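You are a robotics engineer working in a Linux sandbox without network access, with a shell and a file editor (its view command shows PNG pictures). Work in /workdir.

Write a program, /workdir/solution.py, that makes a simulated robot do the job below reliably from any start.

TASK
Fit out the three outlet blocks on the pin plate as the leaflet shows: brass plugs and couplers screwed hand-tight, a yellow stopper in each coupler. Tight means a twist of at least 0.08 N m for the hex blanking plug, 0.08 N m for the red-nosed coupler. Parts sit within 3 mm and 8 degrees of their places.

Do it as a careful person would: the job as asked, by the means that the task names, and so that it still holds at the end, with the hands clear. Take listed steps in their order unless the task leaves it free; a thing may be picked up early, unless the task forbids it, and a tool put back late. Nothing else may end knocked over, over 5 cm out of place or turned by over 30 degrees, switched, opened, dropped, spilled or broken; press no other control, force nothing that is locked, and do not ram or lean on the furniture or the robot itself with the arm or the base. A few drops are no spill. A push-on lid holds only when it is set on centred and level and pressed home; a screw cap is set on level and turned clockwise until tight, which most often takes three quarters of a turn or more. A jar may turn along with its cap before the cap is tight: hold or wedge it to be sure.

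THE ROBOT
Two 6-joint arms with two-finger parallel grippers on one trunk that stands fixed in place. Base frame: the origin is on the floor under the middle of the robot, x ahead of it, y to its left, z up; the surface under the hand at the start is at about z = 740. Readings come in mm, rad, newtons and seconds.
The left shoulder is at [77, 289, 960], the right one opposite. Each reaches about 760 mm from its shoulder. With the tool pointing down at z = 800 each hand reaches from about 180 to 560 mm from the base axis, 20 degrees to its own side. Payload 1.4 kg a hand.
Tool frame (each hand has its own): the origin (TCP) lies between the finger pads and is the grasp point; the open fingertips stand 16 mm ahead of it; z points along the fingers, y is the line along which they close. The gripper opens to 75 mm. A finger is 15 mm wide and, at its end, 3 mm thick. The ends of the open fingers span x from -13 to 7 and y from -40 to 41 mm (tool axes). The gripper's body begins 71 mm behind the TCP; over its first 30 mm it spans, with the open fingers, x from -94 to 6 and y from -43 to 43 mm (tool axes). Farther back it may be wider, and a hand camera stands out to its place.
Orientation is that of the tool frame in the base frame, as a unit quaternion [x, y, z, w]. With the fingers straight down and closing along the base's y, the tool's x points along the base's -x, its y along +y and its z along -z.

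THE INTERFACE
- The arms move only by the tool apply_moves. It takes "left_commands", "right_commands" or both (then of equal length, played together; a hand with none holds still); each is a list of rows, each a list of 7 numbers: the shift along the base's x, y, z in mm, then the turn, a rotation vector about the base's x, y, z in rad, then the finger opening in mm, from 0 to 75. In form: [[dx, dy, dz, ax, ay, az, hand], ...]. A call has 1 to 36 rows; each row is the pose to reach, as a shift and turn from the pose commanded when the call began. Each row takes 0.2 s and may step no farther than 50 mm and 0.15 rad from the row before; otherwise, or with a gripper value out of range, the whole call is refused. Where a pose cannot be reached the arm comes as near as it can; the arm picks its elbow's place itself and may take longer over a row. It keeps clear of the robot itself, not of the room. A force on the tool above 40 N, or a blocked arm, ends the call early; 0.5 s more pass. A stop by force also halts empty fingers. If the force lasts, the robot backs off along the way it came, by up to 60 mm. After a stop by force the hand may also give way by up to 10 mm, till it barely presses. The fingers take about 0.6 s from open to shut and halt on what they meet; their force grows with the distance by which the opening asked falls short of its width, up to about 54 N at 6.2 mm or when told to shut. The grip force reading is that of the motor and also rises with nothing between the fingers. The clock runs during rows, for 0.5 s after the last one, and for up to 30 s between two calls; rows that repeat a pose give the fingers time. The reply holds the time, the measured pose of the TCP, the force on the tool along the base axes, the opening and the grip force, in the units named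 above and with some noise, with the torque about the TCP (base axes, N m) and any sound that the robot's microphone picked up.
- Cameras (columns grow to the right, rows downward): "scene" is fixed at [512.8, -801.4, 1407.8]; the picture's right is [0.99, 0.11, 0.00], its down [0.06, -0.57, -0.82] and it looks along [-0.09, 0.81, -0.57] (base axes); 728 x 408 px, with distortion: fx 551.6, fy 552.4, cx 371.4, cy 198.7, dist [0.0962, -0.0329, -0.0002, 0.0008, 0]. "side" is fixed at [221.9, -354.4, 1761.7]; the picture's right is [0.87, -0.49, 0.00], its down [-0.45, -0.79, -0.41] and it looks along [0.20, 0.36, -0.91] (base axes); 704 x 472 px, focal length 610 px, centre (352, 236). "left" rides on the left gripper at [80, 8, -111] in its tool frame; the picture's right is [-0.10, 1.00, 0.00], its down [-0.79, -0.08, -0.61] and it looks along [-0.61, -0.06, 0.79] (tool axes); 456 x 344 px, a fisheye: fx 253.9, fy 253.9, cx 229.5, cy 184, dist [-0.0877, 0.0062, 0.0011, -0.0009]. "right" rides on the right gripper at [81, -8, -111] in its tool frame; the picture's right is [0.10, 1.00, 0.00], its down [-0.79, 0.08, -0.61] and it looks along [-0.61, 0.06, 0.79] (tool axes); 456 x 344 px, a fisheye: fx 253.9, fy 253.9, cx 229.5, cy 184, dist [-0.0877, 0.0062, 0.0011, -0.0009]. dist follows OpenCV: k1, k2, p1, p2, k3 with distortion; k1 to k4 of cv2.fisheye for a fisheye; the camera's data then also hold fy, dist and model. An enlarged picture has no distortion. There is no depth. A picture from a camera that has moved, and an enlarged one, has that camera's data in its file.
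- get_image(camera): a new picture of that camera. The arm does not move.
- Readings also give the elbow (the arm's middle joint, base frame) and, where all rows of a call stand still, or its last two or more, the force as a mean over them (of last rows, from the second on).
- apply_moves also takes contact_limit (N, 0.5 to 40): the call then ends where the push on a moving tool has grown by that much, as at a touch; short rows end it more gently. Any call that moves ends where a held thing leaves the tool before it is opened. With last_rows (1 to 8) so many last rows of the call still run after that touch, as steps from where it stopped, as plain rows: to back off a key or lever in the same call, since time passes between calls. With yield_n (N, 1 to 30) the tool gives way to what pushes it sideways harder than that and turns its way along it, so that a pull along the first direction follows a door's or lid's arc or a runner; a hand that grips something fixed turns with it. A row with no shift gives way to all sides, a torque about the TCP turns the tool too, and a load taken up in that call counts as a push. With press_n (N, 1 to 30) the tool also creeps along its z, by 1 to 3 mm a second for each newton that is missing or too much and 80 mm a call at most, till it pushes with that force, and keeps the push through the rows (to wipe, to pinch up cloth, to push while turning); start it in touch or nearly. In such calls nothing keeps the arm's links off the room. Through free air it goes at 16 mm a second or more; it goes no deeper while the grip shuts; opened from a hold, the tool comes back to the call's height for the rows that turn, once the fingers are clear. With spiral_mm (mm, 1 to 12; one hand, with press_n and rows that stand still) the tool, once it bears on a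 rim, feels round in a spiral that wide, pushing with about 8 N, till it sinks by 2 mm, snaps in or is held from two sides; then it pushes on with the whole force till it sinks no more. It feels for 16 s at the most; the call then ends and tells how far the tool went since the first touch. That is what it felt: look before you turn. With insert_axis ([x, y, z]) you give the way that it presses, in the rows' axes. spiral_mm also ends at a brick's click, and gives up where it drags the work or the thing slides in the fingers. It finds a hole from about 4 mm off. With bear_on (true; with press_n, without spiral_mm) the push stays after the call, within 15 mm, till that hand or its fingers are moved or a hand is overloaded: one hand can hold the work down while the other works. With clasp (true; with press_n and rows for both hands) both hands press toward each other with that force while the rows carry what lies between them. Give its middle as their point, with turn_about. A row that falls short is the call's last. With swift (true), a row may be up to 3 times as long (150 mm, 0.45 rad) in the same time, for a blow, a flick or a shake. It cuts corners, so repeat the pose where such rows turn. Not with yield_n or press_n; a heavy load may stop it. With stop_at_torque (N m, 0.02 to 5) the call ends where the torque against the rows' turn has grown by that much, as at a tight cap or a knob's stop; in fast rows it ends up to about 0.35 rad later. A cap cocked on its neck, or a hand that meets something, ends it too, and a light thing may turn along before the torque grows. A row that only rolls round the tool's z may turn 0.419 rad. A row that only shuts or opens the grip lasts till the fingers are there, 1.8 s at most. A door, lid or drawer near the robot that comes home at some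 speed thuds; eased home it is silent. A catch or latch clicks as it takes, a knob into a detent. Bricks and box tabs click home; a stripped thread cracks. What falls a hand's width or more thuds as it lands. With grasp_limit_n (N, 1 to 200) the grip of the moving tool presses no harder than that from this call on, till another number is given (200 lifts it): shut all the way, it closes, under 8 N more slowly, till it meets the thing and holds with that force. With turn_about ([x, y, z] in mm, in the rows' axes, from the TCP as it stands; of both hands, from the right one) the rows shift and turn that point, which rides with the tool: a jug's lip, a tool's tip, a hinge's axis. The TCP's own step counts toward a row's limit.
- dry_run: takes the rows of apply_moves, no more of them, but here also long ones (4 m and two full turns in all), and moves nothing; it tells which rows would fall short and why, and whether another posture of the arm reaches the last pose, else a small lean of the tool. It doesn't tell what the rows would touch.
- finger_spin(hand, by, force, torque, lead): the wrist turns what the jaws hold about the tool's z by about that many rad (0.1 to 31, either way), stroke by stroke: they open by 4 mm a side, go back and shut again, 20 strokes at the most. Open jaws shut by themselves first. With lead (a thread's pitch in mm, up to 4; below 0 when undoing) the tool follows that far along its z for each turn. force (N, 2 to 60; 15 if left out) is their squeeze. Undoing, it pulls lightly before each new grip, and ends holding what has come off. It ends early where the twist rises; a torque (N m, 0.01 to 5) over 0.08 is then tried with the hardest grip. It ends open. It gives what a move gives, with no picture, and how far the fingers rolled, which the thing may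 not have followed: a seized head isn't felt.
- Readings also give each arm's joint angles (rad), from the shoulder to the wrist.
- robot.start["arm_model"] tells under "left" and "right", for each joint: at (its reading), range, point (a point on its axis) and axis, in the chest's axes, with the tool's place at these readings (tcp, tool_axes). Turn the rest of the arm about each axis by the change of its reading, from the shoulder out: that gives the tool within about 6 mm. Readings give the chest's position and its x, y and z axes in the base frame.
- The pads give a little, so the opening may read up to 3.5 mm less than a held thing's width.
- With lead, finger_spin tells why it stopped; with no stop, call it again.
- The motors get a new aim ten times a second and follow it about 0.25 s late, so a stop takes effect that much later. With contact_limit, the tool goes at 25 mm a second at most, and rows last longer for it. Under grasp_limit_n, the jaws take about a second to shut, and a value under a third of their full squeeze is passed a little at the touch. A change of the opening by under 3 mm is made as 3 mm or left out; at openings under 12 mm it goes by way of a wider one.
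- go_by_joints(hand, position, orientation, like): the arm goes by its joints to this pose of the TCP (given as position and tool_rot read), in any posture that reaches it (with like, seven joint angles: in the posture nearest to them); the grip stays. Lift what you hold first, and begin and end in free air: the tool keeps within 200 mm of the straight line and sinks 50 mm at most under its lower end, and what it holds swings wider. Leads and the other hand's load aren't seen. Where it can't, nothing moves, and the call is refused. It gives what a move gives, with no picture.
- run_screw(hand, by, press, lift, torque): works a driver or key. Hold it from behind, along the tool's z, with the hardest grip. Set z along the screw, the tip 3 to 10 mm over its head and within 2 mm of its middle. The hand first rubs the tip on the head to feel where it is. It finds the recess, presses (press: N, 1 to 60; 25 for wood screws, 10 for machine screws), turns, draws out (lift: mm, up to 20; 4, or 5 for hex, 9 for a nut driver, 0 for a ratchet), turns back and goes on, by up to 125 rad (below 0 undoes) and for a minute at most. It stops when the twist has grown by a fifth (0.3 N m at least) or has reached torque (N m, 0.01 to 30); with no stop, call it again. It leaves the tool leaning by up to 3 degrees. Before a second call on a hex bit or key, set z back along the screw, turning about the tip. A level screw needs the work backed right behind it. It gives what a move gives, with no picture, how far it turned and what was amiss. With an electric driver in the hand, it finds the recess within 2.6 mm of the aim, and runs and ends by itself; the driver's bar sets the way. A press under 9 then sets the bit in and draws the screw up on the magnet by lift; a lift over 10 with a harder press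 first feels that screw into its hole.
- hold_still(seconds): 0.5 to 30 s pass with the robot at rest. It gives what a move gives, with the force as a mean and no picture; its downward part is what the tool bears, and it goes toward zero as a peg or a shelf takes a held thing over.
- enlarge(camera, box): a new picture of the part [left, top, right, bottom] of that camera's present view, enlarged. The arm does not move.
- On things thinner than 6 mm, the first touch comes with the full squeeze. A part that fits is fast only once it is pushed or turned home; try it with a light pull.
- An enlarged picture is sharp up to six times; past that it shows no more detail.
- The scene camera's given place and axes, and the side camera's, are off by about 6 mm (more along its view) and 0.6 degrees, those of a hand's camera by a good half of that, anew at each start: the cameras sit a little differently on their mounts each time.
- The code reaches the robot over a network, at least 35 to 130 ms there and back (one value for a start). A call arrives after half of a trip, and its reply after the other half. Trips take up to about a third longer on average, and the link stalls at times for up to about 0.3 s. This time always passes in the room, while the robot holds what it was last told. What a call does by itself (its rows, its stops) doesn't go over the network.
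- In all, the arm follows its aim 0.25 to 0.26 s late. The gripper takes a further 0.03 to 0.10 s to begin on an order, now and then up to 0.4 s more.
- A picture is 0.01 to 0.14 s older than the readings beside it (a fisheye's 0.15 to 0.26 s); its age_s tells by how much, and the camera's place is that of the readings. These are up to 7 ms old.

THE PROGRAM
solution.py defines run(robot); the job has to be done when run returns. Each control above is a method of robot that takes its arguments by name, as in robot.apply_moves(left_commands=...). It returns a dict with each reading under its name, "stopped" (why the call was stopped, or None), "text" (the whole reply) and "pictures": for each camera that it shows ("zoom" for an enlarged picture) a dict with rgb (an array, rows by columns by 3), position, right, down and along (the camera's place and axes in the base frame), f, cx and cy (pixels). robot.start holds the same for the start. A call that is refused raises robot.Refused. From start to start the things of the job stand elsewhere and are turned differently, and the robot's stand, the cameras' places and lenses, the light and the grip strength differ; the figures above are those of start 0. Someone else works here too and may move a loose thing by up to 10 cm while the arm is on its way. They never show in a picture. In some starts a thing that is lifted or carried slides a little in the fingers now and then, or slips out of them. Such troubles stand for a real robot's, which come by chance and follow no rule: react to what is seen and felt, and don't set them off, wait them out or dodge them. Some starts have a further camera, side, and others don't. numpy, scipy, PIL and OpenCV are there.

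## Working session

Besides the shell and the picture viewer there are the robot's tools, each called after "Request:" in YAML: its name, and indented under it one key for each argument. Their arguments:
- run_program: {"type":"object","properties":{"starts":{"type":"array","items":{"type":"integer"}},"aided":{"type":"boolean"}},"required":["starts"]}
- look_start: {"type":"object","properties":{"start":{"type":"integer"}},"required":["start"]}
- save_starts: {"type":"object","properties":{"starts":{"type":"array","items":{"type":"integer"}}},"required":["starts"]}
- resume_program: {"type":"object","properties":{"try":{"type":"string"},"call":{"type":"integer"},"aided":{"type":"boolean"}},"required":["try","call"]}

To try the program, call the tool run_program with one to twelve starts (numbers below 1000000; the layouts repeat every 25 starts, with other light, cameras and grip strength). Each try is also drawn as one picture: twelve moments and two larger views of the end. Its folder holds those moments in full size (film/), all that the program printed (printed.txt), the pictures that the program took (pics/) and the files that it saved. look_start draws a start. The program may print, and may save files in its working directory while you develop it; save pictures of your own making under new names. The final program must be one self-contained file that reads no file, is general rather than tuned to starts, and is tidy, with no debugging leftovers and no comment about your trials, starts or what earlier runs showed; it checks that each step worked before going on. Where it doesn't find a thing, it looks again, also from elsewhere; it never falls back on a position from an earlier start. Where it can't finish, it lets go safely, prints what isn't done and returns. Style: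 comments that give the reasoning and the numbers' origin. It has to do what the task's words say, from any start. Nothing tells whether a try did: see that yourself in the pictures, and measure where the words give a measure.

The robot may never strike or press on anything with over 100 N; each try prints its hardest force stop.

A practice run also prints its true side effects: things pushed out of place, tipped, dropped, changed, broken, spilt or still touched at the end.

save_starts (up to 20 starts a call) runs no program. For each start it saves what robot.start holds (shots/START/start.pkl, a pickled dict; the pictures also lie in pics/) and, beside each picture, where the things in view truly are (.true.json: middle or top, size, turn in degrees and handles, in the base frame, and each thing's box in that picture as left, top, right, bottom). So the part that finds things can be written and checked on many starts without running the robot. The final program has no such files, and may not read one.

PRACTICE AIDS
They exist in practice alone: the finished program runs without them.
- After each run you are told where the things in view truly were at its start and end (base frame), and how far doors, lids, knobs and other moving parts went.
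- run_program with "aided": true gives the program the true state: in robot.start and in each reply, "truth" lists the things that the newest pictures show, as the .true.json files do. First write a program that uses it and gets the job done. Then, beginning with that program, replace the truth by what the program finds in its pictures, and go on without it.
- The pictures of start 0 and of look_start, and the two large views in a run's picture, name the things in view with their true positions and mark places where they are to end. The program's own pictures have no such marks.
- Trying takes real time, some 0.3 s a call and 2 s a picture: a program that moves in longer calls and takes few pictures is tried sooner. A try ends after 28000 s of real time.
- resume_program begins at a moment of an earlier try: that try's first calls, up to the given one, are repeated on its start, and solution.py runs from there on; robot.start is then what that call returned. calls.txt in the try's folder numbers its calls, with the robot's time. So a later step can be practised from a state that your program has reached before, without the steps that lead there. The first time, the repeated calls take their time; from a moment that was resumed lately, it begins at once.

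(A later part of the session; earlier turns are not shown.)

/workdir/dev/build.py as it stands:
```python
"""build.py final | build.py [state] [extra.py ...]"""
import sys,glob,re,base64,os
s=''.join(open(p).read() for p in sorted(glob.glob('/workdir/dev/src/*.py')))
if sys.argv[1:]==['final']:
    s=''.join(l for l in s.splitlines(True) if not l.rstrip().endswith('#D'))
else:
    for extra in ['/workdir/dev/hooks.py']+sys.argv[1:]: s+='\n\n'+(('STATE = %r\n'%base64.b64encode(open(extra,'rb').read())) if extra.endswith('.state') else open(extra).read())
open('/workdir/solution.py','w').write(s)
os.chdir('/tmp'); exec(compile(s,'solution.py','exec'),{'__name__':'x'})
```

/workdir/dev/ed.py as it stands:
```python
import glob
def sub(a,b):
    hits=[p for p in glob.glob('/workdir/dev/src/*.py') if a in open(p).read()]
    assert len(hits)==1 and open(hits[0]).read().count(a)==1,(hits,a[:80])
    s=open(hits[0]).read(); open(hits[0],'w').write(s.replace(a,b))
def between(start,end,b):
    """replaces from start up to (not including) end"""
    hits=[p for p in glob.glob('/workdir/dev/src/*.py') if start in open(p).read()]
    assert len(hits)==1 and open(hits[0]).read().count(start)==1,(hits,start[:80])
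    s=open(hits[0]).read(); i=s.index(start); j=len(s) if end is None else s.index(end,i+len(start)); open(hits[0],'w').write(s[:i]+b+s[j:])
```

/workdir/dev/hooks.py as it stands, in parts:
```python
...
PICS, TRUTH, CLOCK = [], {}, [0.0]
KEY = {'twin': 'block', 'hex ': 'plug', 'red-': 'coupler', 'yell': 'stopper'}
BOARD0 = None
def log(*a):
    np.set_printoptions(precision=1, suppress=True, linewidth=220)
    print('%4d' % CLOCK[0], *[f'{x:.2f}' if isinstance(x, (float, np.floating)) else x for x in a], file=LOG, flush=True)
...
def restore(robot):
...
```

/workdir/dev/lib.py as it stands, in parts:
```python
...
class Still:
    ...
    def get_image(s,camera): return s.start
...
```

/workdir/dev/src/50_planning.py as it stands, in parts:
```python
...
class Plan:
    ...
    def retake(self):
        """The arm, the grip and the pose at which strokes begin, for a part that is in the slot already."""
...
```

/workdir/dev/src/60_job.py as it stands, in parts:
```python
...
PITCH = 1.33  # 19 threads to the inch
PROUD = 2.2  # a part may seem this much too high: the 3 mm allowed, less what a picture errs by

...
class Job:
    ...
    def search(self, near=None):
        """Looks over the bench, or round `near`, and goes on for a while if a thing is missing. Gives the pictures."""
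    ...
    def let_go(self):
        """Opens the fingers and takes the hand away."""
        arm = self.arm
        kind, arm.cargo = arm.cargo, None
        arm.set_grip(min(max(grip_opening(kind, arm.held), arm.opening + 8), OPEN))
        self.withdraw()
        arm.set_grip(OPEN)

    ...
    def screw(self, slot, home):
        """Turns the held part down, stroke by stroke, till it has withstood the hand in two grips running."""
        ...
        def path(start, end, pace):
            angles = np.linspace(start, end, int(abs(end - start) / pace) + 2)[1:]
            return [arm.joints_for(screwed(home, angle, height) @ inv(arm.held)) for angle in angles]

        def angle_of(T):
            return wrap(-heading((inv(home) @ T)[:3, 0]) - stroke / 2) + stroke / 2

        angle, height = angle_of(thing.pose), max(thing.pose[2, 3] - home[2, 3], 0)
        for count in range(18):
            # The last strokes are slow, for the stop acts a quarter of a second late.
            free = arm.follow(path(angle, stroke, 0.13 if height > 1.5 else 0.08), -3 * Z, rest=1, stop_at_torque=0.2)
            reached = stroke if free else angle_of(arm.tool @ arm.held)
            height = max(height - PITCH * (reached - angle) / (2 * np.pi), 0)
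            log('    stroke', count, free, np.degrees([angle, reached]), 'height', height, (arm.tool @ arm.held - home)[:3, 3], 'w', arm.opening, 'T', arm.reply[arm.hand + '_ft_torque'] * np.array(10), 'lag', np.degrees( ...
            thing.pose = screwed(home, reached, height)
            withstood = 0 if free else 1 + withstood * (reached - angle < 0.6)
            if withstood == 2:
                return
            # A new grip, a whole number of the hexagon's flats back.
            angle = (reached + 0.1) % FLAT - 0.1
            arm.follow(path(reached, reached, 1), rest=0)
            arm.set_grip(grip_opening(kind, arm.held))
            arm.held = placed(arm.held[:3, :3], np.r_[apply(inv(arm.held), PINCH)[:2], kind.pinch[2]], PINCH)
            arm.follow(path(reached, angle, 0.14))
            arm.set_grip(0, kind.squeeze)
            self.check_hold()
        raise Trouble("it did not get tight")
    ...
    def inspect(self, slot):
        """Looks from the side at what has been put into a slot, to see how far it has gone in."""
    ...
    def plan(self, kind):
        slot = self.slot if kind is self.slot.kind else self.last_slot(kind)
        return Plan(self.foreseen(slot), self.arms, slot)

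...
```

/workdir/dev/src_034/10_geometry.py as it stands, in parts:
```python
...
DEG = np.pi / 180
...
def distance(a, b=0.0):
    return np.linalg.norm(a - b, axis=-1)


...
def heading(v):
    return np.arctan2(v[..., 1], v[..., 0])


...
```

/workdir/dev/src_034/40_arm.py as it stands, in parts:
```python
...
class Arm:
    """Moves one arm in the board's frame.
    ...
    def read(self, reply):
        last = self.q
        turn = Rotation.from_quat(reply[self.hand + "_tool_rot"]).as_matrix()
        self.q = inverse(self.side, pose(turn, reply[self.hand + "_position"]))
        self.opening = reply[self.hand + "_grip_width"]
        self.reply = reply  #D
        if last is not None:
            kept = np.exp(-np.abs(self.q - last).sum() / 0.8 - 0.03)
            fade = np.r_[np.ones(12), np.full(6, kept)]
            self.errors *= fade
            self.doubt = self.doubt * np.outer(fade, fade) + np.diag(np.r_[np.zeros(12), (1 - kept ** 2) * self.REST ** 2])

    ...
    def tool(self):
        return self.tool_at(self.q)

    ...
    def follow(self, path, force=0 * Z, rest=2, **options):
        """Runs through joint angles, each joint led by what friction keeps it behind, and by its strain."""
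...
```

```bash
cd /workdir && grep undo runs/036_start75/log.txt | awk '{printf "%s %.1f:%.1f T%s p%d b%d | ", substr($3,1,1), $4, $6, $8, $9, $10} NR%5==0{print ""}'; grep -e '!!' -e CRASH runs/036_start75/log.txt
```

```text
c 0.0:-0.0 T-0.01 p73 b1 | c -1.5:-1.0 T0.02 p72 b0 | c -3.0:-2.4 T0.05 p70 b-2 | c -4.5:-3.2 T0.09 p70 b-2 | c -6.0:-4.5 T0.23 p69 b-2 | 
c -7.5:-5.6 T0.24 p69 b-2 | c -9.0:-6.7 T0.37 p69 b-2 | c -10.5:-8.0 T0.41 p69 b-2 | c -12.0:-9.1 T0.49 p69 b-2 | c -13.5:-10.5 T0.55 p69 b-2 | 
c -12.0:-10.3 T0.30 p69 b-2 | c -10.5:-10.3 T0.10 p69 b-2 | c -9.0:-9.5 T-0.05 p70 b-1 | c -7.5:-8.5 T-0.09 p71 b0 | c -6.0:-7.1 T-0.16 p73 b1 | 
c -4.5:-5.9 T-0.15 p74 b1 | c -3.0:-4.0 T-0.17 p76 b1 | c -1.5:-2.7 T-0.15 p77 b1 | c 0.0:-1.2 T-0.15 p79 b1 | c 1.5:0.5 T-0.13 p80 b1 | 
c 3.0:1.9 T-0.14 p82 b1 | c 4.5:3.5 T-0.06 p83 b1 | c 6.0:5.2 T-0.12 p85 b1 | c 7.5:6.6 T-0.13 p86 b1 | c 9.0:8.2 T-0.15 p88 b1 | 
c 10.5:9.7 T-0.11 p89 b1 | c 12.0:11.3 T-0.14 p91 b1 | c 16.0:15.4 T-0.05 p95 b1 | c 20.0:19.6 T-0.03 p99 b1 | c 24.0:23.6 T-0.01 p103 b1 | 
c 24.0:23.6 T-0.04 p103 b1 | c 20.0:20.4 T0.04 p100 b-1 | c 16.0:16.4 T0.02 p96 b-1 | c 12.0:12.7 T0.09 p92 b-1 | c 8.0:8.7 T0.09 p88 b-2 | 
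c 4.0:4.9 T0.10 p84 b-2 | c 2.5:3.7 T0.09 p83 b-2 | c 1.0:2.4 T0.14 p82 b-2 | c -0.5:0.7 T0.13 p80 b-2 | c -2.0:-0.6 T0.15 p79 b-2 | 
c -3.5:-2.2 T0.17 p77 b-2 | c -5.0:-3.8 T0.14 p76 b-2 | c -6.5:-5.0 T0.16 p75 b-2 | c -8.0:-7.0 T0.14 p73 b-2 | c -9.5:-8.4 T0.15 p71 b-2 | 
c -11.0:-9.9 T0.17 p70 b-2 | c -12.5:-10.4 T0.34 p69 b-2 | c -14.0:-10.7 T0.49 p69 b-2 | c -15.5:-11.7 T0.59 p69 b-2 | c -14.5:-11.8 T0.52 p69 b-2 | 
c -13.5:-11.7 T0.40 p69 b-2 | c -12.5:-11.6 T0.21 p69 b-2 | c -11.5:-11.6 T0.07 p69 b-2 | p 0.0:-0.0 T0.00 p-108 b0 | p -1.5:-0.8 T0.07 p-108 b-1 | 
p -3.0:-1.9 T0.13 p-109 b-2 | p -4.5:-3.3 T0.11 p-111 b-2 | p -6.0:-4.9 T0.12 p-112 b-2 | p -7.5:-6.1 T0.12 p-113 b-2 | p -9.0:-7.4 T0.13 p-115 b-2 | 
p -10.5:-9.2 T0.14 p-116 b-2 | p -12.0:-10.5 T0.13 p-118 b-2 | p -13.5:-12.3 T0.12 p-120 b-2 | p -15.0:-13.5 T0.15 p-121 b-2 | p -16.5:-14.8 T0.18 p-122 b-2 | 
p -18.0:-15.7 T0.24 p-122 b-2 | p -19.5:-16.9 T0.31 p-122 b-2 | p -21.0:-18.2 T0.35 p-122 b-2 | p -22.5:-19.3 T0.40 p-122 b-2 | p -24.0:-20.8 T0.37 p-122 b-2 | 
p -25.5:-22.3 T0.37 p-122 b-2 | p -27.0:-23.8 T0.41 p-122 b-2 | p -28.5:-25.3 T0.41 p-122 b-2 | p -30.0:-27.1 T0.39 p-122 b-2 | p -28.5:-26.9 T0.20 p-122 b-2 | 
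p -27.0:-26.8 T0.05 p-122 b-2 | p -25.5:-25.9 T-0.02 p-122 b-2 | p -24.0:-24.7 T-0.04 p-121 b-1 | p -22.5:-22.9 T0.00 p-121 b-1 | p -21.0:-21.3 T-0.01 p-121 b-1 | 
p -19.5:-19.7 T-0.01 p-122 b-1 | p -18.0:-18.3 T0.04 p-122 b-1 | p -16.5:-16.9 T-0.03 p-122 b-1 | p -15.0:-15.7 T-0.02 p-121 b-1 | p -13.5:-14.2 T-0.01 p-120 b0 | 
p -12.0:-12.9 T-0.09 p-119 b1 | p -10.5:-11.7 T-0.12 p-119 b1 | p -9.0:-10.2 T-0.12 p-118 b1 | p -7.5:-9.0 T-0.13 p-116 b1 | p -6.0:-7.6 T-0.16 p-115 b1 | 
p -4.5:-6.2 T-0.08 p-114 b1 | p -3.0:-4.5 T-0.15 p-112 b1 | p -1.5:-2.9 T-0.06 p-111 b1 | p 0.0:-1.3 T-0.10 p-109 b1 | p 1.5:0.1 T-0.10 p-108 b1 | 
p 3.0:2.0 T-0.11 p-106 b1 | p 4.5:3.4 T-0.05 p-104 b1 | p 6.0:4.9 T-0.10 p-103 b1 | p 7.5:6.4 T-0.07 p-101 b1 | p 9.0:8.0 T-0.13 p-100 b1 | 
p 10.5:9.7 T-0.11 p-98 b1 | p 12.0:11.0 T-0.06 p-97 b1 | p 16.0:15.4 T-0.06 p-92 b1 | p 20.0:19.6 T-0.03 p-88 b1 | p 24.0:23.3 T-0.04 p-84 b1 | 
p 24.0:23.3 T0.00 p-84 b1 | p 20.0:20.6 T0.04 p-87 b1 | p 16.0:16.4 T0.05 p-91 b0 | p 12.0:12.7 T0.05 p-95 b-1 | p 8.0:8.8 T0.01 p-99 b-1 | 
p 4.0:4.9 T0.07 p-103 b-1 | p 2.5:3.4 T0.06 p-104 b-2 | p 1.0:2.0 T0.10 p-105 b-2 | p -0.5:0.5 T0.06 p-107 b-2 | p -2.0:-1.0 T0.13 p-108 b-2 | 
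p -3.5:-2.3 T0.10 p-110 b-2 | p -5.0:-3.7 T0.16 p-111 b-2 | p -6.5:-5.2 T0.12 p-113 b-2 | p -8.0:-6.8 T0.12 p-114 b-2 | p -9.5:-8.0 T0.12 p-115 b-2 | 
p -11.0:-9.7 T0.13 p-117 b-2 | p -12.5:-10.9 T0.13 p-118 b-2 | p -14.0:-12.9 T0.13 p-120 b-2 | p -15.5:-14.1 T0.16 p-121 b-2 | p -17.0:-14.9 T0.23 p-122 b-2 | 
p -18.5:-16.3 T0.24 p-122 b-2 | p -20.0:-17.2 T0.37 p-122 b-2 | p -21.5:-18.5 T0.40 p-122 b-2 | p -23.0:-19.9 T0.42 p-122 b-2 | p -24.5:-21.2 T0.42 p-122 b-2 | 
p -26.0:-22.8 T0.38 p-122 b-2 | p -27.5:-24.2 T0.38 p-122 b-2 | p -29.0:-26.0 T0.40 p-122 b-2 | p -30.5:-27.6 T0.39 p-122 b-2 | p -29.5:-27.6 T0.27 p-122 b-2 | 
p -28.5:-27.5 T0.07 p-122 b-2 | p -27.5:-27.3 T0.00 p-122 b-2 | p -26.5:-26.9 T-0.03 p-122 b-2 | 
```

```bash
cd /workdir && cat > dev/y1.py <<'EOF'
import pickle,glob,sys,numpy as np
def load(run):
    for p in sorted(glob.glob(run+'/kept*.pkl')):
        f=open(p,'rb')
        while True:
            try: yield pickle.load(f)
            except EOFError: break
for run in sorted(glob.glob('/workdir/runs/%s_*'%sys.argv[1])):
    H={}
    for d in load(run):
        T=d['truth']; B=[t for t in T if t['name'][:4]=='twin' and t['centre'][2]>774]
        for t in T:
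            if t['name'][:3]=='red' and abs(t['centre'][2]-807)<1 and t['tilt']<2 and B:
                b=min(B,key=lambda b:abs(b['centre'][1]-t['centre'][1]))
                if abs(b['centre'][1]-t['centre'][1])>5: continue
                k=round((t['centre'][1]-d['board'][1])/85); v=(int((t['yaw']-b['yaw']+180)%360-180),int(b['yaw']))
                h=H.setdefault(k,[])
                if not h or h[-1]!=v: h.append(v)
    print(run.split('start')[1],' | '.join(' '.join('%d/%d'%v for v in h[:2]+h[2:][-1:]) for h in H.values()))
EOF
python3 dev/y1.py 034
```

```text
75 72/1 72/0 | 54/1 54/0 | -117/0 -117/-1
76 94/1 95/1 | -136/1 | -94/1 -93/1
77 169/1 | 47/0 46/1 | -98/0 -99/0
78 155/1 155/0 | -123/0 | 111/1 112/0
79 88/1 88/-1 88/0 | 91/1 92/0 91/0 | -78/1 -78/0
82 -8/1 | 124/1 124/0 | -172/0
83 138/2 138/0 | 55/1 56/0 | 170/0
84 116/0 | 170/0 | -141/1 -141/0
86 6/0 5/0 | -153/1 -153/0 | 19/1 19/0
87 173/1 | 58/0 57/0 58/0 | 94/1
88 -27/1 | 89/1 | -166/1 -165/0
89 -22/1 | 83/1 | 78/1
```

```bash
cd /workdir && cat > dev/s7.py <<'EOF'
def resume(robot):
    job = restore(robot)
    send0 = Arm.send
    def send(A, aims, **o):
        r = send0(A, aims, **o)
        if WATCH:
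            slot = job.slot
            robot.get_image(camera='scene')
            def near(key, p): return min((t for t in TRUTH['now'] if KEY.get(t['name'][:4]) == key), key=lambda t: distance(np.array(t['centre']) - BOARD0, p))
            a, b = near(slot.kind.name, slot.mouth), near('block', slot.mouth)
            log('undo', slot.kind.name, r, 'hand', np.degrees(heading(A.tool[:3, 1])), 'Tz', A.reply[A.hand + '_ft_torque'][2], a['yaw'], b['yaw'], 'w', A.opening)
            if not r: log(A.reply['text'])
        return r
    Arm.send = send; WATCH = []
    for i in (6, 5, 6):
        slot = job.slot = job.slots[i]
        job.inspect(slot)
        home = job.retake(job.plan(slot.kind)); A = job.arm
        WATCH.append(1)
        A.send([A.aim])
        job.screw(slot, home)
        job.let_go()
        WATCH.pop()
    log('END')
EOF
python3 dev/build.py runs/034_start75/slot7.state dev/s7.py
```

```text
(no output)
```

Request:
resume_program:
  try: "034_start75"
  call: 515
  aided: true

```text
start 75: the program ran to its end; ended at 1116 s after 91 calls; force stops 0; side effects: none; picture: runs/037_start75/film.png
truly, at the start (base frame, mm): twin-port outlet block middle [468.0, 235.0, 765.0], turned 0.0 degrees; yellow dust stopper middle [225.0, -190.0, 749.0], turned -95.0 degrees; twin-port outlet block middle [468.0, 322.0, 765.0], turned 0.0 degrees; yellow dust stopper middle [310.0, -195.0, 761.0], turned -90.0 degrees; twin-port outlet block middle [267.0, 216.0, 765.0], turned 33.0 degrees; yellow dust stopper middle [310.0, -250.0, 761.0], turned -90.0 degrees; hex blanking plug middle [544.0, -7.0, 763.0], turned 80.0 degrees; red-nosed coupler middle [551.0, -169.0, 760.0], turned 86.0 degrees; hex blanking plug middle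 [532.0, -111.0, 763.0], turned 153.0 degrees; red-nosed coupler middle [480.0, -195.0, 777.0], turned -90.0 degrees; hex blanking plug middle [395.0, -250.0, 763.0], turned -90.0 degrees; red-nosed coupler middle [527.0, -251.0, 762.0], turned -11.0 degrees; outlet parts board middle [395.0, 35.0, 749.0], turned -90.0 degrees; pin plate middle [437.0, 35.0, 762.0], turned -90.0 degrees; outlet block leaflet middle [730.0, 12.0, 873.0], turned -83.0 degrees
truly, at the end (base frame, mm): twin-port outlet block middle [433.0, -50.0, 776.0], turned -2.0 degrees; yellow dust stopper middle [225.0, -190.0, 749.0], turned -95.0 degrees; twin-port outlet block middle [433.0, 35.0, 776.0], turned -2.0 degrees; yellow dust stopper middle [310.0, -195.0, 761.0], turned -90.0 degrees; twin-port outlet block middle [434.0, 120.0, 776.0], turned 1.0 degrees; yellow dust stopper middle [310.0, -250.0, 761.0], turned -90.0 degrees; hex blanking plug middle [425.0, 120.0, 792.0], turned 105.0 degrees; red-nosed coupler middle [555.0, -169.0, 758.0], turned 84.0 degrees; hex blanking plug middle [425.0, -50.0, 792.0], turned -122.0 degrees; red-nosed coupler middle [465.0, 120.0, 807.0], turned 73.0 degrees; hex blanking plug middle [425.0, 35.0, 792.0], turned 14.0 degrees; red-nosed coupler middle [527.0, -251.0, 762.0], turned -12.0 degrees; pin plate middle [437.0, 35.0, 762.0], turned -90.0 degrees; outlet parts board middle [395.0, 35.0, 749.0], turned -90.0 degrees; outlet block leaflet middle [730.0, 12.0, 873.0], turned -83.0 degrees
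```

```bash
cd /workdir && grep undo runs/037_start75/log.txt | cut -c6-; grep -e CRASH runs/037_start75/log.txt; grep -m1 -A14 'undo.*False' runs/037_start75/log.txt | cut -c1-200
```

```text
undo coupler True hand 94.19 Tz -0.05 73.00 1.00 w 18.20
undo coupler False hand 89.30 Tz 0.06 71.00 0.00 w 18.20
undo coupler True hand 89.18 Tz -0.02 71.00 0.00 w 18.20
undo coupler True hand 89.15 Tz -0.02 71.00 0.00 w 38.40
undo coupler True hand 148.90 Tz -0.03 71.00 0.00 w 38.40
undo coupler True hand 148.88 Tz -0.03 71.00 0.00 w 18.60
undo coupler False hand 146.51 Tz -0.09 73.00 1.00 w 18.60
undo coupler True hand 146.50 Tz 0.01 73.00 1.00 w 37.60
undo coupler True hand 146.34 Tz 0.04 73.00 1.00 w 37.60
undo coupler True hand 146.43 Tz -0.04 73.00 1.00 w 74.90
undo plug True hand 120.49 Tz 0.01 -120.00 0.00 w 18.20
undo plug False hand 117.72 Tz -0.01 -120.00 0.00 w 18.60
undo plug True hand 117.29 Tz 0.04 -121.00 -1.00 w 18.60
undo plug True hand 117.29 Tz 0.02 -121.00 -1.00 w 37.60
undo plug True hand 177.54 Tz 0.02 -121.00 -1.00 w 37.60
undo plug True hand 177.91 Tz -0.01 -121.00 -1.00 w 18.20
undo plug False hand 176.55 Tz 0.01 -122.00 -2.00 w 18.60
undo plug True hand 176.40 Tz 0.03 -122.00 -2.00 w 37.60
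undo plug True hand 175.64 Tz -0.01 -122.00 -2.00 w 37.60
undo plug True hand 175.71 Tz 0.04 -122.00 -2.00 w 74.90
undo coupler True hand 92.85 Tz 0.00 72.00 0.00 w 18.20
undo coupler False hand 88.78 Tz -0.01 71.00 0.00 w 18.20
undo coupler True hand 88.69 Tz -0.02 71.00 0.00 w 18.20
undo coupler True hand 89.10 Tz -0.02 71.00 0.00 w 38.40
undo coupler True hand 148.86 Tz 0.00 71.00 0.00 w 38.40
undo coupler True hand 148.73 Tz -0.03 71.00 0.00 w 18.60
undo coupler False hand 146.54 Tz -0.11 73.00 1.00 w 18.60
undo coupler True hand 146.60 Tz -0.02 73.00 1.00 w 37.60
undo coupler True hand 146.39 Tz 0.00 73.00 1.00 w 37.60
undo coupler True hand 146.35 Tz -0.03 73.00 1.00 w 74.90
1018 undo coupler False hand 89.30 Tz 0.06 71.00 0.00 w 18.20
1018 time_s: 1018.1
left_position: [460.0, 121.1, 827.2]
left_tool_rot: [0.029, 0.967, -0.006, 0.254]
left_ft_force: [-1.5, -0.2, 0.2]
left_ft_torque: [0.08, 0.12, 0.06]
left_grip_width: 18.2
left_gripper_force: 54.0
left_joint angles: [0.461, 0.508, 0.0, 1.85, 0.305, 1.766, 0.353]
left_elbow: [193.1, 234.0, 1190.9]
right_position: [249.5, -449.1, 1000.8]
right_tool_rot: [0.002, 1.0, -0.003, 0.002]
right_ft_force: [0.9, -0.5, 0.2]
right_ft_torque: [0.02, -0.01, -0.03]
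right_grip_width: 74.9
```

```bash
cd /workdir && cat > /tmp/e.py <<'EOF'
exec(open('/workdir/dev/ed.py').read())
sub('''            if withstood == 2:
                return
''','''            if withstood >= 2:
                # The stop takes the hand back a little, and the part with it. So the last twist is a steady one.
                for ahead in np.arange(2, 18, 2) * DEG:
                    arm.follow(path(reached + ahead, reached + ahead, 1))
                    log('      wring', np.degrees(ahead), arm.twist)  #D
                    if arm.twist > TIGHT:
                        return
                reached = angle_of(arm.tool @ arm.held)
''')
sub('''rest=1, stop_at_torque=0.2)''','''rest=1, stop_at_torque=0.9 * TIGHT)''')
sub('''PROUD = 2.2''','''TIGHT = 0.22  # N m as read: the 0.08 asked for, up to 0.09 of friction in the joints, and a margin. The pads slip at 0.4.
PROUD = 2.2''')
sub('''        self.opening = reply[self.hand + "_grip_width"]
''','''        self.opening, self.twist = reply[self.hand + "_grip_width"], reply[self.hand + "_ft_torque"][2]
''')
EOF
python3 /tmp/e.py && python3 dev/build.py && python3 - <<'EOF'
import re,glob,numpy as np
v=[]
for p in glob.glob('/workdir/runs/034_*/log.txt'):
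    for l in open(p):
        m=re.search(r'stroke ([0-7]) True.* T \[(.*?)\]',l)
        if m: v.append(float(m[2].split()[2])/10)
print(len(v),np.percentile(v,[0,1,10,50,90,99,100]))
EOF
```

```text
576 [-0.03 -0.02  0.01  0.03  0.06  0.09  0.09]
```

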